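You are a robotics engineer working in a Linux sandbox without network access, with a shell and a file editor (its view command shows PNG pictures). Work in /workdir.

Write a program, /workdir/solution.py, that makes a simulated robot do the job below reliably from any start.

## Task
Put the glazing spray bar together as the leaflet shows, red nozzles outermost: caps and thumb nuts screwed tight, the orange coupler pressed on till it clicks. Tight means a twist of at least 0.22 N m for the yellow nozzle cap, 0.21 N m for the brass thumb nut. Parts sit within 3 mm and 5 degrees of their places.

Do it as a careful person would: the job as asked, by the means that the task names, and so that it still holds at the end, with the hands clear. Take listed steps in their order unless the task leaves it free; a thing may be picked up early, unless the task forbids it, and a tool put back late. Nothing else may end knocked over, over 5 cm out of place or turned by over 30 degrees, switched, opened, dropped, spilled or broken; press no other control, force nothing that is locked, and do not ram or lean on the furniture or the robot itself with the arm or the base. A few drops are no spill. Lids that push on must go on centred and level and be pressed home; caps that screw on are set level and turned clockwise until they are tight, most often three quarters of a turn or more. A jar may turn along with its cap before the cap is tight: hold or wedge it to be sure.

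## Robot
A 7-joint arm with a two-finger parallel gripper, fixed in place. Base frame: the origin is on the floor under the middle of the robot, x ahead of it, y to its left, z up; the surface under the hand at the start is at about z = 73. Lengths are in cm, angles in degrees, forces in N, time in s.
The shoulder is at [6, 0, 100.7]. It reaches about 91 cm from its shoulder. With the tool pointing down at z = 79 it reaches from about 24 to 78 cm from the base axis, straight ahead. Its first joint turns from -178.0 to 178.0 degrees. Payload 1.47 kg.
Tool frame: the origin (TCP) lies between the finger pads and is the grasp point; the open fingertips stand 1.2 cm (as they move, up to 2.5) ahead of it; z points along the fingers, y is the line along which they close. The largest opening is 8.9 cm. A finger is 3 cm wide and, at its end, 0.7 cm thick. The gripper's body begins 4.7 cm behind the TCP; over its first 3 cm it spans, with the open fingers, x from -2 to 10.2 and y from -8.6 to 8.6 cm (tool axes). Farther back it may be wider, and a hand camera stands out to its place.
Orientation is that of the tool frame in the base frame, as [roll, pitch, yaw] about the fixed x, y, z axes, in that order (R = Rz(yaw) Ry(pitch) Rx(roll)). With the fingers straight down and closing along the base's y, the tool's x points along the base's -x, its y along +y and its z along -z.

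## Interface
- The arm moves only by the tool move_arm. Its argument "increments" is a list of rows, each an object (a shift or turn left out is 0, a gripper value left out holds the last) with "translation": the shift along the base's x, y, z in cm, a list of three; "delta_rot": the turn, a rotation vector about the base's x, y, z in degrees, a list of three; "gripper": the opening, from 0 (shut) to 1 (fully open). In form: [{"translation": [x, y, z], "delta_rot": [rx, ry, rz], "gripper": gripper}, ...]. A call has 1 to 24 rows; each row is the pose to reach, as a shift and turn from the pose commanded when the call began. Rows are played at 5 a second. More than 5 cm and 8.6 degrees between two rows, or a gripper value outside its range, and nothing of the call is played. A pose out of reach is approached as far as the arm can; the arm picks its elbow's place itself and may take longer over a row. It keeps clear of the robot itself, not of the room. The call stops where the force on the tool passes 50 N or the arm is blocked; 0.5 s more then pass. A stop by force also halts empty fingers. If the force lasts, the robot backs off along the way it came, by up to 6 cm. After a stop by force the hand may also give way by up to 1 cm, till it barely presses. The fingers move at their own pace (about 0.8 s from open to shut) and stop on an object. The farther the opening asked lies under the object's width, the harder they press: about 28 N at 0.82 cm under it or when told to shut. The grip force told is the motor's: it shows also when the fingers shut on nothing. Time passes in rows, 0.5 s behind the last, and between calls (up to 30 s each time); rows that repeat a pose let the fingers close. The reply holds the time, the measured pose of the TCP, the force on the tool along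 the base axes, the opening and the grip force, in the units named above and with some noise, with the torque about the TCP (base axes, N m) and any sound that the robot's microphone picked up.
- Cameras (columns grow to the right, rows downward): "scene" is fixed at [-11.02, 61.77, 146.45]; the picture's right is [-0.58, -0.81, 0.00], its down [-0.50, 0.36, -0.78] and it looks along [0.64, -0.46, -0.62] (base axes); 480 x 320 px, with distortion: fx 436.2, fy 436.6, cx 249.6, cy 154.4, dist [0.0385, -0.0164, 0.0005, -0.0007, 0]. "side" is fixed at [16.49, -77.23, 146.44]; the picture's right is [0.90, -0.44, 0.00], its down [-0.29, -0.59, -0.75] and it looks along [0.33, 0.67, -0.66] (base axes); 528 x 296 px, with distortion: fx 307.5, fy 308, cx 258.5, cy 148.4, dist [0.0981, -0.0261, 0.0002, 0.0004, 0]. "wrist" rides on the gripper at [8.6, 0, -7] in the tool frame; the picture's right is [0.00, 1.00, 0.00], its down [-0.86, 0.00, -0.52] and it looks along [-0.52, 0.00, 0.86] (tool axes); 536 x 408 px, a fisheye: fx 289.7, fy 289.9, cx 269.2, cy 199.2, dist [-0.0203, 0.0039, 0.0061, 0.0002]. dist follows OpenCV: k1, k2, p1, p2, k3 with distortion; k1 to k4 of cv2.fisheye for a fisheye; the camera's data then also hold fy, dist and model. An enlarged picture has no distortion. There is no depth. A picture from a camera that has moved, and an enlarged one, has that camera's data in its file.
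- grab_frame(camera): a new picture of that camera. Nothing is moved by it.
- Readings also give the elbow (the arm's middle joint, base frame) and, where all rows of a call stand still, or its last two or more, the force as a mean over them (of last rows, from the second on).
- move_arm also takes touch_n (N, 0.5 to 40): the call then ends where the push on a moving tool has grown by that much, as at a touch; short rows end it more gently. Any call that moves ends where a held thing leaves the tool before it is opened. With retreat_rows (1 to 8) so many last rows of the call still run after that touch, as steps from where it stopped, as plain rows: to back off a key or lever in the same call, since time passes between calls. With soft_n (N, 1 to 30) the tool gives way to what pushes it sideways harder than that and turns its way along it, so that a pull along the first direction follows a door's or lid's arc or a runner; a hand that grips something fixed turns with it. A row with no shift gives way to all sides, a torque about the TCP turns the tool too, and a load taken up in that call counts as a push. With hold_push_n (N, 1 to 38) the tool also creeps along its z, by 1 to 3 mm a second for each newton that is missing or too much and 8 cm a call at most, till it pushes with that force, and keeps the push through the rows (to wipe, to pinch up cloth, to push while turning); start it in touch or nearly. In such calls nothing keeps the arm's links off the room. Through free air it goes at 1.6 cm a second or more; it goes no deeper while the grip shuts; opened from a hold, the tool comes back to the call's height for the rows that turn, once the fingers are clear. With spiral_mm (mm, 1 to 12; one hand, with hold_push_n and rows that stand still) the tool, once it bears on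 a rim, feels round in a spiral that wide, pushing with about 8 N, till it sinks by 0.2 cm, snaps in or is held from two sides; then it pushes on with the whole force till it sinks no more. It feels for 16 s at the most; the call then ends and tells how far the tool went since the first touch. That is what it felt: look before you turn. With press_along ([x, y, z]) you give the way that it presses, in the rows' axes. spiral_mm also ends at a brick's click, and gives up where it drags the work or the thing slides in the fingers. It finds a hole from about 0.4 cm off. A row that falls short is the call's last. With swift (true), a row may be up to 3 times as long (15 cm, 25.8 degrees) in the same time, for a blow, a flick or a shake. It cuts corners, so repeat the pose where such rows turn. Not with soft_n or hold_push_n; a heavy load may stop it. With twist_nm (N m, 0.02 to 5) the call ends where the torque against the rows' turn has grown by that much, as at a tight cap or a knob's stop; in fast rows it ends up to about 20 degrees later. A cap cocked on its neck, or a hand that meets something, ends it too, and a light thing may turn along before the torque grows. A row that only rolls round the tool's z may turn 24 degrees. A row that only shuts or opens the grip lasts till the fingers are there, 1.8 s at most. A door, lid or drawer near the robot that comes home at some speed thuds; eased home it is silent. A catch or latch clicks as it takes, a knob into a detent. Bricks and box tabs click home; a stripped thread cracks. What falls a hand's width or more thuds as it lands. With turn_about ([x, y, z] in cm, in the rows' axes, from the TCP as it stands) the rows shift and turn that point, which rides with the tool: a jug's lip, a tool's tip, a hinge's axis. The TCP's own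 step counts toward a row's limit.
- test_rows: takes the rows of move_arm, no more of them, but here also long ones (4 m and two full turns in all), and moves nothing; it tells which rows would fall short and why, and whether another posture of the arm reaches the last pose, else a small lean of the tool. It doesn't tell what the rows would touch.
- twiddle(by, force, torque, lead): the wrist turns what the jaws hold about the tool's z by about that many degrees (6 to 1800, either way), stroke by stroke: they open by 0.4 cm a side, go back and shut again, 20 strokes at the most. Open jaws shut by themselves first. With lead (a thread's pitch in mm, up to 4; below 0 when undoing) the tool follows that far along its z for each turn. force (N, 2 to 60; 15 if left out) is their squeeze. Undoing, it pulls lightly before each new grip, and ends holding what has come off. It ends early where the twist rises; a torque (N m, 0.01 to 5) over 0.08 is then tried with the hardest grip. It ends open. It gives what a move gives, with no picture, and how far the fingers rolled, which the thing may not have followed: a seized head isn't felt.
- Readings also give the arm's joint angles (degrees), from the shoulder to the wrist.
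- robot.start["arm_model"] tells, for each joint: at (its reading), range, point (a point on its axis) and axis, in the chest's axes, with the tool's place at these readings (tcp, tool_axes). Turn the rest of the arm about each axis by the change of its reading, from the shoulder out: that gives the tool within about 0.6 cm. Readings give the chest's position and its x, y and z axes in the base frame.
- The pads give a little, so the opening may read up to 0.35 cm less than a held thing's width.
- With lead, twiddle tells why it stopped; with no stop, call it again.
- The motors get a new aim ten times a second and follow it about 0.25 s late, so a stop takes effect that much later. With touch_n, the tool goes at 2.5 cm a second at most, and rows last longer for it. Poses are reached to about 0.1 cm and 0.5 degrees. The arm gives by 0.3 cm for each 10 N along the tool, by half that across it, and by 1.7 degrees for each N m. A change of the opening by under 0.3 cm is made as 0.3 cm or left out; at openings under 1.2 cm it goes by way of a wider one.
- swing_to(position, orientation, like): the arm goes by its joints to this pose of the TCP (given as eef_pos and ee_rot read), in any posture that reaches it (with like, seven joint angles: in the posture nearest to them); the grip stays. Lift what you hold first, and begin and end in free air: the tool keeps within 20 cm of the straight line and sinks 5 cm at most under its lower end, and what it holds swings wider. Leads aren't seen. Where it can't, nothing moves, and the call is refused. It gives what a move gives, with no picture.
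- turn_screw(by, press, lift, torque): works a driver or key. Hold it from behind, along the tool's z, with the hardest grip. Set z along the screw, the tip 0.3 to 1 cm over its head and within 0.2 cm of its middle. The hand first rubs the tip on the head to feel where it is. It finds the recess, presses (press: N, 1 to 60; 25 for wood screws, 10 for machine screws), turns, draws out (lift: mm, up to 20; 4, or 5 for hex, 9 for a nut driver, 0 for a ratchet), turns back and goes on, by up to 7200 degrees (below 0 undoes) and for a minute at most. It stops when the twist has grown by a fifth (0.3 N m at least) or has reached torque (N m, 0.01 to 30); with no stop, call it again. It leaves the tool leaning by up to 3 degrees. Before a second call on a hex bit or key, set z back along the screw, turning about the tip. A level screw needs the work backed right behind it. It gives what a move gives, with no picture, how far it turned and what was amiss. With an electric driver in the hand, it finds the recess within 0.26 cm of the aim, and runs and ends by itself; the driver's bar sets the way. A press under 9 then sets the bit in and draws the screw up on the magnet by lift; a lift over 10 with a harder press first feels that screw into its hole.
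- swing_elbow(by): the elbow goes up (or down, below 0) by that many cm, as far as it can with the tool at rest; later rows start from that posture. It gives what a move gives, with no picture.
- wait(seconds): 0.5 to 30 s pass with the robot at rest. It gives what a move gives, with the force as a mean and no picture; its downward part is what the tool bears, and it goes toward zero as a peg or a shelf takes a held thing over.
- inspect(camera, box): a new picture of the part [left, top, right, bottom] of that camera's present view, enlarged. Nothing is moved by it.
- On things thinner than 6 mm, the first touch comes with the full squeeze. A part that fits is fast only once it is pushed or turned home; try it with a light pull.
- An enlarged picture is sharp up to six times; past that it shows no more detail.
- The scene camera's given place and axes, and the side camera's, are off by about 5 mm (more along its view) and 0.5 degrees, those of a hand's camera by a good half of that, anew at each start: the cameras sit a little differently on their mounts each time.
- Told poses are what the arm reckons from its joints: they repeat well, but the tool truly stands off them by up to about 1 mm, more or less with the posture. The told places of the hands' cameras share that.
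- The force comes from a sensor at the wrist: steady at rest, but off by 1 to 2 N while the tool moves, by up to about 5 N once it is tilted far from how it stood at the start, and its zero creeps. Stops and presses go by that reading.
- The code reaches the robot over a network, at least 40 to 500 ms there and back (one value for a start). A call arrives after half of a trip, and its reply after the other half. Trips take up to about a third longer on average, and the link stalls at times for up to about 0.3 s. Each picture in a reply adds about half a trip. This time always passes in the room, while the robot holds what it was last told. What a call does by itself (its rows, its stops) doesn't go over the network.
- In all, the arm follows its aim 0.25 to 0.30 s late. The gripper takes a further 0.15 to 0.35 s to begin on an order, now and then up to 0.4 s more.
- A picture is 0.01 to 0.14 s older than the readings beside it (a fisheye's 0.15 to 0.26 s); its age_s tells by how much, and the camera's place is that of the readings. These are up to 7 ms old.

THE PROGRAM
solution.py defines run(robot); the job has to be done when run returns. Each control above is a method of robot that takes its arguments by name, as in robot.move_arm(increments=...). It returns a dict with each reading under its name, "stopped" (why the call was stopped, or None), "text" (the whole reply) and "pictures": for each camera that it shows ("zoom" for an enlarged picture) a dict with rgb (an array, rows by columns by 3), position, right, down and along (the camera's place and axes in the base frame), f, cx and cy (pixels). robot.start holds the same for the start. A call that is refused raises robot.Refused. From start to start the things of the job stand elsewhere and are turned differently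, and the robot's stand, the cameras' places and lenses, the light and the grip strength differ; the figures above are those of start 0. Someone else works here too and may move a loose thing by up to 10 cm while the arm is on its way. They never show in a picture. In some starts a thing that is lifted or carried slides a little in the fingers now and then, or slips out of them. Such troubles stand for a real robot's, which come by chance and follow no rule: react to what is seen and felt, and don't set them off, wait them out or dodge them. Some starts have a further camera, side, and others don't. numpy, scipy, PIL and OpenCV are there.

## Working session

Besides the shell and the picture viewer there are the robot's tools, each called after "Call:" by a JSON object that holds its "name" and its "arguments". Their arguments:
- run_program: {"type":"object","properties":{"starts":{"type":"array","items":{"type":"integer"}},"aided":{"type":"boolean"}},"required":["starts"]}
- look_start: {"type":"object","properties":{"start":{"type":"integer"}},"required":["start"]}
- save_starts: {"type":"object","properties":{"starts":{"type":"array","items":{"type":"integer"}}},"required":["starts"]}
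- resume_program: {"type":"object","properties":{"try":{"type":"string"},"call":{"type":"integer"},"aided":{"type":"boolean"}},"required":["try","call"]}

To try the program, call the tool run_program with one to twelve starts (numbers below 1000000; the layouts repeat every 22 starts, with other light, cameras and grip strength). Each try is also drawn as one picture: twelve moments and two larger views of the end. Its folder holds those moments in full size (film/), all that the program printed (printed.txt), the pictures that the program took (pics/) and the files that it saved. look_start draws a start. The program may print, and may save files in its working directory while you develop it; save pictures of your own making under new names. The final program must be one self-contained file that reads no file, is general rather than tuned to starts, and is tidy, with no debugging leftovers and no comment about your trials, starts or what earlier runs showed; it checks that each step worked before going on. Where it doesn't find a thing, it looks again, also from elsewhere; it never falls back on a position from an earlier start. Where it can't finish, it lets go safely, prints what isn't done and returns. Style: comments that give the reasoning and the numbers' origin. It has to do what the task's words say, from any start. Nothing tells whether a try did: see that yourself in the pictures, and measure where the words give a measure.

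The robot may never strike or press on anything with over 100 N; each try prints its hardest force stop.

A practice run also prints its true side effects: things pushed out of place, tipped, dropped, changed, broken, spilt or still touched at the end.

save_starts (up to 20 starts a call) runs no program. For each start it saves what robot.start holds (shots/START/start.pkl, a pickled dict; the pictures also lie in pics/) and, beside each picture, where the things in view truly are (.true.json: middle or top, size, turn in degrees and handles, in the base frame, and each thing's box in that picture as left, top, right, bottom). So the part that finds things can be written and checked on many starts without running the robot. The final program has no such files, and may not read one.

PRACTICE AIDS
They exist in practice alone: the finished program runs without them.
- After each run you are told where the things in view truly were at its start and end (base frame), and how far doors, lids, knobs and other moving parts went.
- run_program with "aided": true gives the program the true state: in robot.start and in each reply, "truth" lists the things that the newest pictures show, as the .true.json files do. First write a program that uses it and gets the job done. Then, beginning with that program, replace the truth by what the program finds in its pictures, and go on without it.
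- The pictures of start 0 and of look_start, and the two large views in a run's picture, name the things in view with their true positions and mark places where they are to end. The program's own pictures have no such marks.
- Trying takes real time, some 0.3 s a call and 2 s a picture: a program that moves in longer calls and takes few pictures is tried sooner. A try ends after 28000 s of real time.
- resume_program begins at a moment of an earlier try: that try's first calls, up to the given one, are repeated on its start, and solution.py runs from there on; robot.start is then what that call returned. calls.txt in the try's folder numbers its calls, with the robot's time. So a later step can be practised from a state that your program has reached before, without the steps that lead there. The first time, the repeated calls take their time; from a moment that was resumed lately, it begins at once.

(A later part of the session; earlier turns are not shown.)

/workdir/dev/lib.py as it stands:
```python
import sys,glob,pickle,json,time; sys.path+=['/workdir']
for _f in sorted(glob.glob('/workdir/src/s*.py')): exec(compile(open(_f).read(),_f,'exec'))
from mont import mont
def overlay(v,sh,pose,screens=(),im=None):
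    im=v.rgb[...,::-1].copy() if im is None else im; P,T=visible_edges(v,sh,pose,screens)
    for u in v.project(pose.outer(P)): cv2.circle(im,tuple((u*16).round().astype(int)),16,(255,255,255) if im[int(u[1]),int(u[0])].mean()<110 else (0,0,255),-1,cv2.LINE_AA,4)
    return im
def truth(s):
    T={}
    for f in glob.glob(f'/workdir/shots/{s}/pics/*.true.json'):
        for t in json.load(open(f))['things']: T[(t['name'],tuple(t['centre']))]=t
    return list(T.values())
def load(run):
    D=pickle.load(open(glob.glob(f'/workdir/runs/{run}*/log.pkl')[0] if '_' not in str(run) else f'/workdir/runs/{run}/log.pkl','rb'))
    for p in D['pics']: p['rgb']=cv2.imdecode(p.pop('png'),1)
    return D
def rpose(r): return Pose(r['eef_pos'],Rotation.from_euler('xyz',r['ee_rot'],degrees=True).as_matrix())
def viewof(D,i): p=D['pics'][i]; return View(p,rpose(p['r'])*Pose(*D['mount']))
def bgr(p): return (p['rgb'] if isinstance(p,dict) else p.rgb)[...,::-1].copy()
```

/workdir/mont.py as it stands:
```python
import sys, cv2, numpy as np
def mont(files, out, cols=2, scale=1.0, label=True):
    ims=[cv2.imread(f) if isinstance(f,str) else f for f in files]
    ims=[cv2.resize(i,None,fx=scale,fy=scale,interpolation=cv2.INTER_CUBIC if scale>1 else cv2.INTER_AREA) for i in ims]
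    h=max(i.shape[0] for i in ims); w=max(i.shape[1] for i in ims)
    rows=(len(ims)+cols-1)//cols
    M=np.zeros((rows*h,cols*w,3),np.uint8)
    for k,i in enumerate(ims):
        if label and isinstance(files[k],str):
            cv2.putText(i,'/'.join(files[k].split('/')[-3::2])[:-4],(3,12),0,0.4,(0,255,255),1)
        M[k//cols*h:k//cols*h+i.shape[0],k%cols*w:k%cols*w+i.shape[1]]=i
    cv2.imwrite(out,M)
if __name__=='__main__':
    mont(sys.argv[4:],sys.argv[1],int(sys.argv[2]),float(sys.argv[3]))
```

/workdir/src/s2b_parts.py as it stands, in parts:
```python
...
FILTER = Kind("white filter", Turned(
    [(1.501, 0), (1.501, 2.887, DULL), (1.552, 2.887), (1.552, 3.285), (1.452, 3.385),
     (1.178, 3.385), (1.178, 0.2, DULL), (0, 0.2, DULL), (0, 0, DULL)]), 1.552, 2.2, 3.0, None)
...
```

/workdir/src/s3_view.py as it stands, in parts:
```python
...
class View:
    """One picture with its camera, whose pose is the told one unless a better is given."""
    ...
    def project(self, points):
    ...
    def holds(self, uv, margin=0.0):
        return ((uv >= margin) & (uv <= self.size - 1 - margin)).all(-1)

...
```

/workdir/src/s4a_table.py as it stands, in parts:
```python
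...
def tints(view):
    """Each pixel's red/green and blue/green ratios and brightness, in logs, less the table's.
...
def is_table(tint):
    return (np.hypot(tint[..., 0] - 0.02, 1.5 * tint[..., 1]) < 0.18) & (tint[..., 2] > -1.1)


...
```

```bash
cd /workdir && grep -v "pic \|swing_to\|move_arm  \[" runs/008_start0/log.txt | sed -n '/^after/,$p' | cut -c1-330; cat > tmp/q.py <<'E'
import sys; sys.path+=['dev']
from lib import *
D=load('008'); P=D['pics']
mont([bgr(p) for p in P if p['tag'] not in('ring',)][4:],'tmp/a.png',7,.5)
E
python3 tmp/q.py
```

```text
after [57.77 -14.74 77.50 t0.5 y98] [57.35 -15.16 77.50 t0.4 y98] 0.169
take blue strainer gap 1.499 [69.40 9.60 73.00 t0.0 y-125] [69.31 9.46 73.10 t0.1 y-125] 0.796
   #60 move_arm {'touch_n': 4} [69.36, 9.43, 77.54] w 3.08 gf 0.1 F [0.1, -0.1, 0.2] Tz 0.0
hold [-0.04, 0.05, 4.39]
held [-0.04, 0.0, 4.39] [-0.04, 0.01, 4.45] [-0.1, -0.09, -0.0] 0.708
seat [57.94 0.23 79.95 t0.0 y0] [57.92 0.22 79.91 t0.1 y-0] 0.806
miss [0.01, 0.11, 0.5]
miss [-0.07, -0.14, 0.35]
   #71 move_arm {'touch_n': 3} [57.9, 0.19, 82.72] w 1.92 gf 27.9 F [0.0, -0.2, 0.2] Tz 0.0 STOP stopped in row 10: the force on the tool changed by as much as was asked; the commanded pose now lies on the row's line, as far along as the tool got
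sunk [-0.01, -0.04, -1.64] [0.2, -0.3, -0.2]
after [57.91 0.18 78.27 t0.3 y-133] [57.91 0.15 78.35 t0.2 y-133] 0.748
take green nozzle gap 1.5 [46.90 -1.60 73.00 t0.0 y128] [46.80 -1.69 73.14 t0.3 y128] 0.787
   #82 move_arm {'touch_n': 4} [46.89, -1.71, 76.65] w 2.32 gf 0.1 F [0.3, -0.3, -0.1] Tz 0.0
hold [0.06, 0.02, 3.47]
held [0.06, 0.0, 3.47] [0.0, 0.01, 3.57] [-0.33, 0.05, 0.0] 0.593
seat [57.91 0.18 78.27 t0.3 y-133] [57.93 0.19 78.33 t0.1 y-133] 0.745
miss [0.0, 0.03, 0.46]
miss [0.0, 0.03, 0.47]
   #94 move_arm {'touch_n': 3} [57.88, 0.18, 83.9] w 1.28 gf 27.8 F [0.2, -0.3, 0.4] Tz 0.01 STOP stopped in row 6: the force on the tool changed by as much as was asked; the commanded pose now lies on the row's line, as far along as the tool got
sunk [-0.04, -0.01, -0.65] [0.4, -0.4, 0.1]
after [57.89 0.18 80.33 t0.0 y131] [57.86 0.16 80.44 t0.4 y131] 0.773
take yellow cap gap 1.499 [46.20 7.30 73.00 t0.0 y161] [46.22 7.22 73.03 t0.4 y161] 0.759
   #106 move_arm {'touch_n': 4} [46.19, 7.25, 76.23] w 4.56 gf 0.2 F [0.3, -0.2, -0.3] Tz 0.01
hold [0.02, -0.01, 3.25]
held [0.02, 0.0, 3.25] [0.03, -0.01, 3.28] [-0.09, -0.02, -0.0] 0.704
seat [57.89 0.18 80.33 t0.0 y131] [57.89 0.21 80.43 t0.3 y131] 0.801
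miss [-0.02, -0.01, 0.48]
miss [-0.02, -0.01, 0.48]
   #118 move_arm {'touch_n': 3} [57.97, 0.21, 82.66] w 3.52 gf 27.7 F [0.2, -0.1, 0.3] Tz 0.0 STOP stopped in row 16: the force on the tool changed by as much as was asked; the commanded pose now lies on the row's line, as far along as the tool got
sunk [-0.01, 0.02, -3.37] [0.4, -0.1, 0.1]
   #120 move_arm {'hold_push_n': 4, 'twist_nm': 0.3} [57.84, 0.19, 82.59] w 3.52 gf 28.3 F [-3.2, 0.1, 3.4] Tz 0.05
turned -119.7 torque [-0.18, 0.16, 0.05] 
turned 120.0 torque [0.02, 0.06, 0.0] 
   #124 move_arm {'hold_push_n': 4, 'twist_nm': 0.3} [57.83, 0.22, 82.43] w 3.4 gf 27.9 F [-3.7, -0.1, 3.8] Tz 0.04
turned -119.8 torque [-0.18, 0.17, 0.04] 
turned 120.3 torque [0.02, 0.07, 0.01] 
   #128 move_arm {'hold_push_n': 4, 'twist_nm': 0.3} [57.81, 0.2, 82.24] w 3.52 gf 27.9 F [-4.1, -0.2, 3.7] Tz 0.04
turned -120.1 torque [0.01, 0.04, 0.04] 
turned 120.3 torque [0.03, 0.04, 0.0] 
   #132 move_arm {'hold_push_n': 4, 'twist_nm': 0.3} [57.82, 0.18, 82.07] w 3.52 gf 28.0 F [-4.1, 0.0, 3.2] Tz 0.04
turned -120.1 torque [-0.03, 0.03, 0.04] 
turned 120.1 torque [0.07, 0.08, 0.01] 
   #136 move_arm {'hold_push_n': 4, 'twist_nm': 0.3} [57.81, 0.19, 81.87] w 3.4 gf 27.4 F [-3.8, 0.5, 3.2] Tz 0.04
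turned -120.1 torque [-0.21, 0.12, 0.04] 
turned 120.5 torque [0.01, 0.07, 0.0] 
   #140 move_arm {'hold_push_n': 4, 'twist_nm': 0.3} [57.82, 0.18, 81.71] w 3.52 gf 27.4 F [-3.9, -0.1, 2.7] Tz 0.04
turned -119.9 torque [0.02, 0.03, 0.04] 
turned 119.9 torque [0.01, 0.03, -0.01] 
   #144 move_arm {'hold_push_n': 4, 'twist_nm': 0.3} [57.85, 0.21, 81.52] w 3.52 gf 28.1 F [-3.9, -1.0, 3.0] Tz 0.04
turned -119.6 torque [0.03, 0.0, 0.04] 
turned 119.9 torque [0.01, 0.03, 0.0] 
   #148 move_arm {'hold_push_n': 4, 'twist_nm': 0.3} [57.81, 0.19, 81.33] w 3.4 gf 27.9 F [-4.0, 0.1, 3.3] Tz 0.03
turned -119.7 torque [-0.21, 0.16, 0.03] 
turned 120.1 torque [-0.03, 0.07, 0.01] 
rest torque [-0.01, 0.08, 0.0] [-0.1, -0.9, 0.2]
cap foot [57.93, 0.2, 77.97]
after [57.93 0.20 77.97 t0.2 y90] [58.43 0.05 78.08 t0.1 y90] 0.318
take cover gap 1.499 [47.80 -24.80 73.00 t0.0 y-84] [47.71 -24.78 73.04 t0.4 y-84] 0.807
[47.71 -24.78 73.04 t0.5 y-84] 0.806
   #163 move_arm {'touch_n': 4} [47.74, -24.74, 76.28] w 5.12 gf 0.0 F [0.4, -0.1, -0.1] Tz 0.0
hold [-0.02, -0.01, 3.21]
```

View /workdir/tmp/a.png

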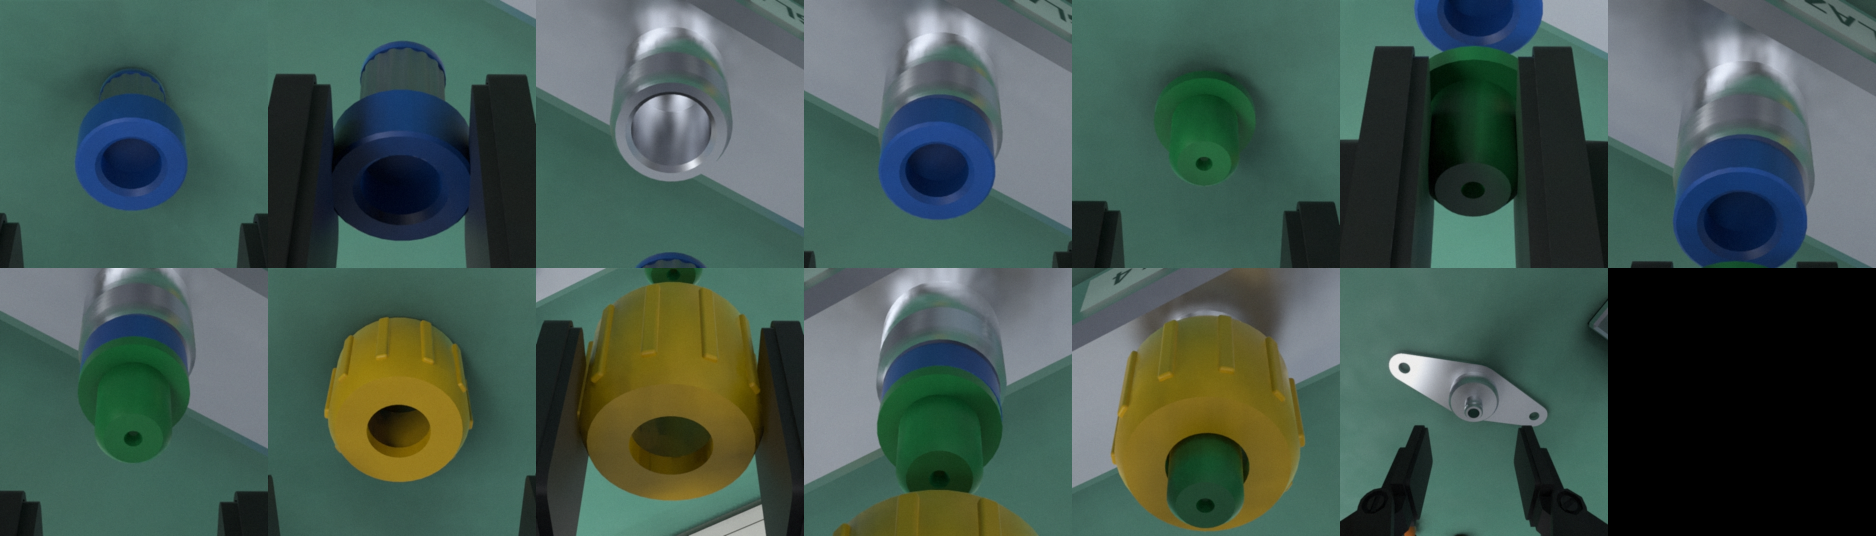

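```bash
cd /workdir && cat > solution.py <<'E'
import numpy as np
def run(robot):
    print(list(robot.start))
    def show(t,r): print(t,r['eef_pos'],r['ee_rot'][2],r['grip_width'],r['force'],r['wrist_torque'],r['stopped'])
    def stroke(by,per=12,**k):
        n=int(np.ceil(abs(by)/per)); r=robot.move_arm(increments=[{'delta_rot':[0,0,by*(i+1)/n]} for i in range(n)],**k); show('turn',r); return r
    for i in range(4):
        robot.move_arm(increments=[{'gripper':.5}]*2); stroke(120,24); robot.move_arm(increments=[{'gripper':0}]*2)
        r=stroke(-120,8,twist_nm=.3)
        if r['stopped']: break
    print(r['text']); show('rest',robot.wait(seconds=.5))
    for i in range(4): stroke(-3,3)
    r=robot.move_arm(increments=[{'gripper':.5}]*2); show('open',r)
E
```

```text
(no output)
```

Call:
{"name": "resume_program", "arguments": {"try": "008_start0", "call": 148}}

```text
start 0: the program ran to its end; ended at 243 s after 14 calls; force stops 0; side effects: none; picture: runs/009_start0/film.png
truly, at the start (base frame, cm): steel spray bar middle [57.9, -0.5, 76.8], turned -91.0 degrees; blue strainer middle [70.3, 36.4, 74.3], turned 7.0 degrees; red nozzle middle [71.6, 17.5, 74.0], turned -19.0 degrees; blue strainer middle [57.4, 19.9, 74.3], turned -125.0 degrees; green nozzle middle [38.3, 16.5, 74.2], turned 154.0 degrees; blue strainer middle [55.3, 52.4, 74.3], turned 43.0 degrees; green nozzle middle [46.9, -1.6, 74.2], turned 128.0 degrees; blue strainer middle [69.4, 9.6, 74.3], turned -125.0 degrees; red nozzle middle [64.9, 48.3, 74.0], turned -91.0 degrees; white filter middle [45.3, -10.6, 74.7], turned 99.0 degrees; filter cover middle [47.8, -24.8, 74.7], turned -84.0 degrees; yellow nozzle cap middle [45.8, 38.4, 74.4], turned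 -18.0 degrees; yellow nozzle cap middle [46.2, 7.3, 74.4], turned 161.0 degrees; yellow nozzle cap middle [47.1, 27.2, 74.4], turned 74.0 degrees; yellow nozzle cap middle [82.4, 18.1, 74.4], turned 37.0 degrees; brass thumb nut middle [58.8, -48.5, 73.9], turned -142.0 degrees
truly, at the end (base frame, cm): steel spray bar middle [57.9, -0.5, 76.8], turned -91.0 degrees; blue strainer middle [70.3, 36.4, 74.3], turned 7.0 degrees; red nozzle middle [71.6, 17.5, 74.0], turned -19.0 degrees; blue strainer middle [57.4, 19.9, 74.3], turned -125.0 degrees; green nozzle middle [38.3, 16.5, 74.2], turned 154.0 degrees; blue strainer middle [55.3, 52.4, 74.3], turned 43.0 degrees; green nozzle middle [58.0, 0.2, 81.5], turned 130.0 degrees; blue strainer middle [58.0, 0.2, 79.5], turned -131.0 degrees; red nozzle middle [64.9, 48.3, 74.0], turned -91.0 degrees; white filter middle [40.0, -2.6, 74.7], turned 97.0 degrees; filter cover middle [47.8, -24.8, 74.7], turned -84.0 degrees; yellow nozzle cap middle [45.8, 38.4, 74.4], turned -18.0 degrees; yellow nozzle cap middle [57.9, 0.3, 80.2], turned 79.0 degrees; yellow nozzle cap middle [47.1, 27.2, 74.4], turned 74.0 degrees; yellow nozzle cap middle [82.4, 18.1, 74.4], turned 37.0 degrees; brass thumb nut middle [58.8, -48.5, 73.9], turned -142.0 degrees
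['stopped', 'text', 'clock', 'eef_pos', 'ee_rot', 'force', 'wrist_torque', 'grip_width', 'grip_force', 'joint angles', 'elbow', "joints allow a turn about the tool's z of", 'chest position', 'chest axes', 'pictures', 'arm_model']
turn [57.98, 0.22, 81.2] 150.4 4.4 [0.6, 0.0, 0.1] [0.01, 0.06, 0.01] None
turn [57.84, 0.19, 81.18] 30.2 3.52 [-3.9, -1.2, 1.1] [-0.03, -0.04, 0.16] None
turn [58.0, 0.3, 81.26] 150.3 4.44 [0.4, 0.1, -0.3] [0.0, 0.05, 0.0] None
turn [57.89, 0.27, 81.26] 143.4 3.52 [-2.0, 0.0, 0.2] [-0.03, 0.01, -0.17] stopped in row 3: the torque grew by the amount asked; the commanded pose is now the measured one
clock: 236.7
eef_pos: [57.89, 0.27, 81.26]
ee_rot: [-179.8, -0.5, 143.4]
force: [-2.0, 0.0, 0.2]
wrist_torque: [-0.03, 0.01, -0.17]
grip_width: 3.52
grip_force: 27.7
joint angles: [-17.8, 22.8, 19.1, 115.7, -10.3, 43.6, -136.0]
elbow: [21.71, -3.19, 125.82]
joints allow a turn about the tool's z of: [360.0, -70.0]
chest position: [-0.0, 0.01, 100.71]
chest axes: [[1.0, 0.0, 0.0001], [0.0, 1.0, 0.0], [-0.0001, 0.0, 1.0]]
stopped in row 3: the torque grew by the amount asked; the commanded pose is now the measured one
rest [57.89, 0.27, 81.26] 143.8 3.52 [-3.5, 0.6, 1.8] [-0.18, 0.37, -0.06] None
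turn [57.94, 0.23, 81.26] 141.6 3.52 [-1.7, 0.3, -0.2] [-0.01, 0.05, 0.45] None
turn [57.96, 0.22, 81.26] 138.4 3.52 [0.2, -0.2, -0.2] [-0.05, 0.1, 0.45] None
turn [58.01, 0.17, 81.26] 135.5 3.56 [0.7, -1.3, -0.2] [0.05, -0.07, 0.39] None
turn [57.94, 0.22, 81.26] 132.2 3.56 [1.1, -1.3, -0.1] [0.14, -0.06, 0.36] None
open [57.94, 0.22, 81.26] 131.6 4.44 [0.4, -0.2, -0.3] [0.06, 0.06, -0.01] None
```

```bash
cd /workdir
cat > tmp/q.py <<'E'
import sys; sys.path+=['dev']
from lib import *
L=[l for l in pickle.load(open('runs/006_start6/log.pkl','rb')) if l['tag']=='survey']
t=[t for t in truth(6) if t['foot_top_z'][0]>74][0]; ims=[]
for l in L:
    v=View(l); u=v.project(np.array(t['centre']))
    if v.holds(u,20): ims.append(cv2.resize(cv2.getRectSubPix(bgr(l),(130,130),tuple(u)),None,fx=3.4,fy=3.4,interpolation=cv2.INTER_CUBIC))
mont(ims[:4],'tmp/a.png',4,1)
for s in (0,3,6,8):
    L=[l for l in pickle.load(open(f'runs/006_start{s}/log.pkl','rb')) if l['tag']=='survey']; R={}
    T=truth(s)+([dict(name='coupler',centre=[50,-48.1,74.3])] if s==0 else [])
    tone=[]
    for l in L:
        v=View(l); ti=tints(v); m=is_table(ti); tone.append(np.median(v.rgb[m],0))
        for t in T:
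            u=v.project(np.array(t['centre']))
            if v.holds(u,10) and u[1]<240:
                P=cv2.getRectSubPix(ti,(11,11),tuple(u)).reshape(-1,3); P=P[np.argsort(-np.hypot(P[:,0],P[:,1]))[:40]]; R.setdefault(t['name'],[]).append(np.median(P,0))
    print(s,np.array(tone).astype(int).tolist()); 
    for n,r in R.items(): r=np.array(r); print('  ',n,np.median(r,0).round(2),'ang',np.percentile(np.degrees(np.arctan2(r[:,1],r[:,0])),[10,90]).round(0))
E
python3 tmp/q.py
```

```text
0 [[84, 131, 116], [87, 132, 118], [91, 137, 123], [75, 117, 105], [74, 119, 106], [70, 110, 98], [78, 122, 108], [77, 122, 108]]
   filter cover [0.39 0.13 0.58] ang [15. 22.]
   brass thumb nut [ 0.65 -0.91 -0.66] ang [-55. -54.]
   coupler [ 1.01 -0.76 -0.22] ang [-37. -37.]
   green nozzle [-0.32 -0.29 -0.54] ang [-142. -130.]
   white filter [ 0.39  0.11 -0.33] ang [16. 18.]
   steel spray bar [0.35 0.17 0.12] ang [24. 27.]
   red nozzle [ 1.48  0.01 -0.64] ang [0. 1.]
   blue strainer [-0.24  0.74 -0.57] ang [ 98. 115.]
   yellow nozzle cap [ 0.64 -1.35 -0.76] ang [-71. -53.]
3 [[97, 150, 132], [87, 132, 117], [85, 127, 112], [81, 124, 110], [73, 116, 102], [79, 122, 107], [82, 127, 112], [82, 128, 112]]
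   brass thumb nut [ 0.63 -0.87 -0.8 ] ang [-55. -54.]
   blue strainer [-0.34  0.72 -0.58] ang [ 85. 118.]
   white filter [ 0.4   0.11 -0.45] ang [15. 18.]
   filter cover [0.39 0.13 0.78] ang [17. 21.]
   steel spray bar [ 0.38  0.17 -0.09] ang [24. 28.]
   yellow nozzle cap [ 0.67 -1.29 -0.95] ang [-69. -56.]
   green nozzle [-0.68 -0.44 -0.67] ang [-148. -136.]
   red nozzle [ 1.43  0.03 -0.52] ang [0. 2.]
6 [[81, 121, 103], [76, 111, 94], [79, 115, 98], [73, 107, 91], [71, 108, 92], [73, 110, 93], [76, 114, 97], [79, 119, 101]]
   white filter [ 0.41  0.12 -0.41] ang [16. 16.]
   filter cover [0.33 0.19 0.07] ang [29. 30.]
   steel spray bar [ 0.38  0.17 -0.14] ang [23. 26.]
   yellow nozzle cap [ 0.67 -1.18 -0.86] ang [-67. -54.]
   brass thumb nut [ 0.43 -0.54 -0.03] ang [-53. -51.]
   green nozzle [-0.54 -0.4  -0.67] ang [-145. -133.]
   blue strainer [-0.29  0.75 -0.65] ang [ 94. 119.]
   red nozzle [ 1.44  0.04 -0.5 ] ang [0. 3.]
8 [[90, 130, 110], [88, 125, 106], [81, 117, 99], [79, 114, 98], [90, 127, 109], [87, 121, 104], [95, 133, 114], [96, 136, 116]]
   white filter [ 0.41  0.11 -0.3 ] ang [14. 18.]
   filter cover [0.38 0.16 0.24] ang [22. 23.]
   brass thumb nut [ 0.64 -0.92 -0.76] ang [-56. -54.]
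   steel spray bar [0.37 0.16 0.16] ang [23. 23.]
   blue strainer [-0.12  0.68 -0.46] ang [ 83. 114.]
   yellow nozzle cap [ 0.6  -1.47 -0.52] ang [-70. -64.]
   green nozzle [-0.3  -0.3  -0.55] ang [-142. -133.]
   red nozzle [ 1.49  0.02 -0.73] ang [-1.  1.]
```

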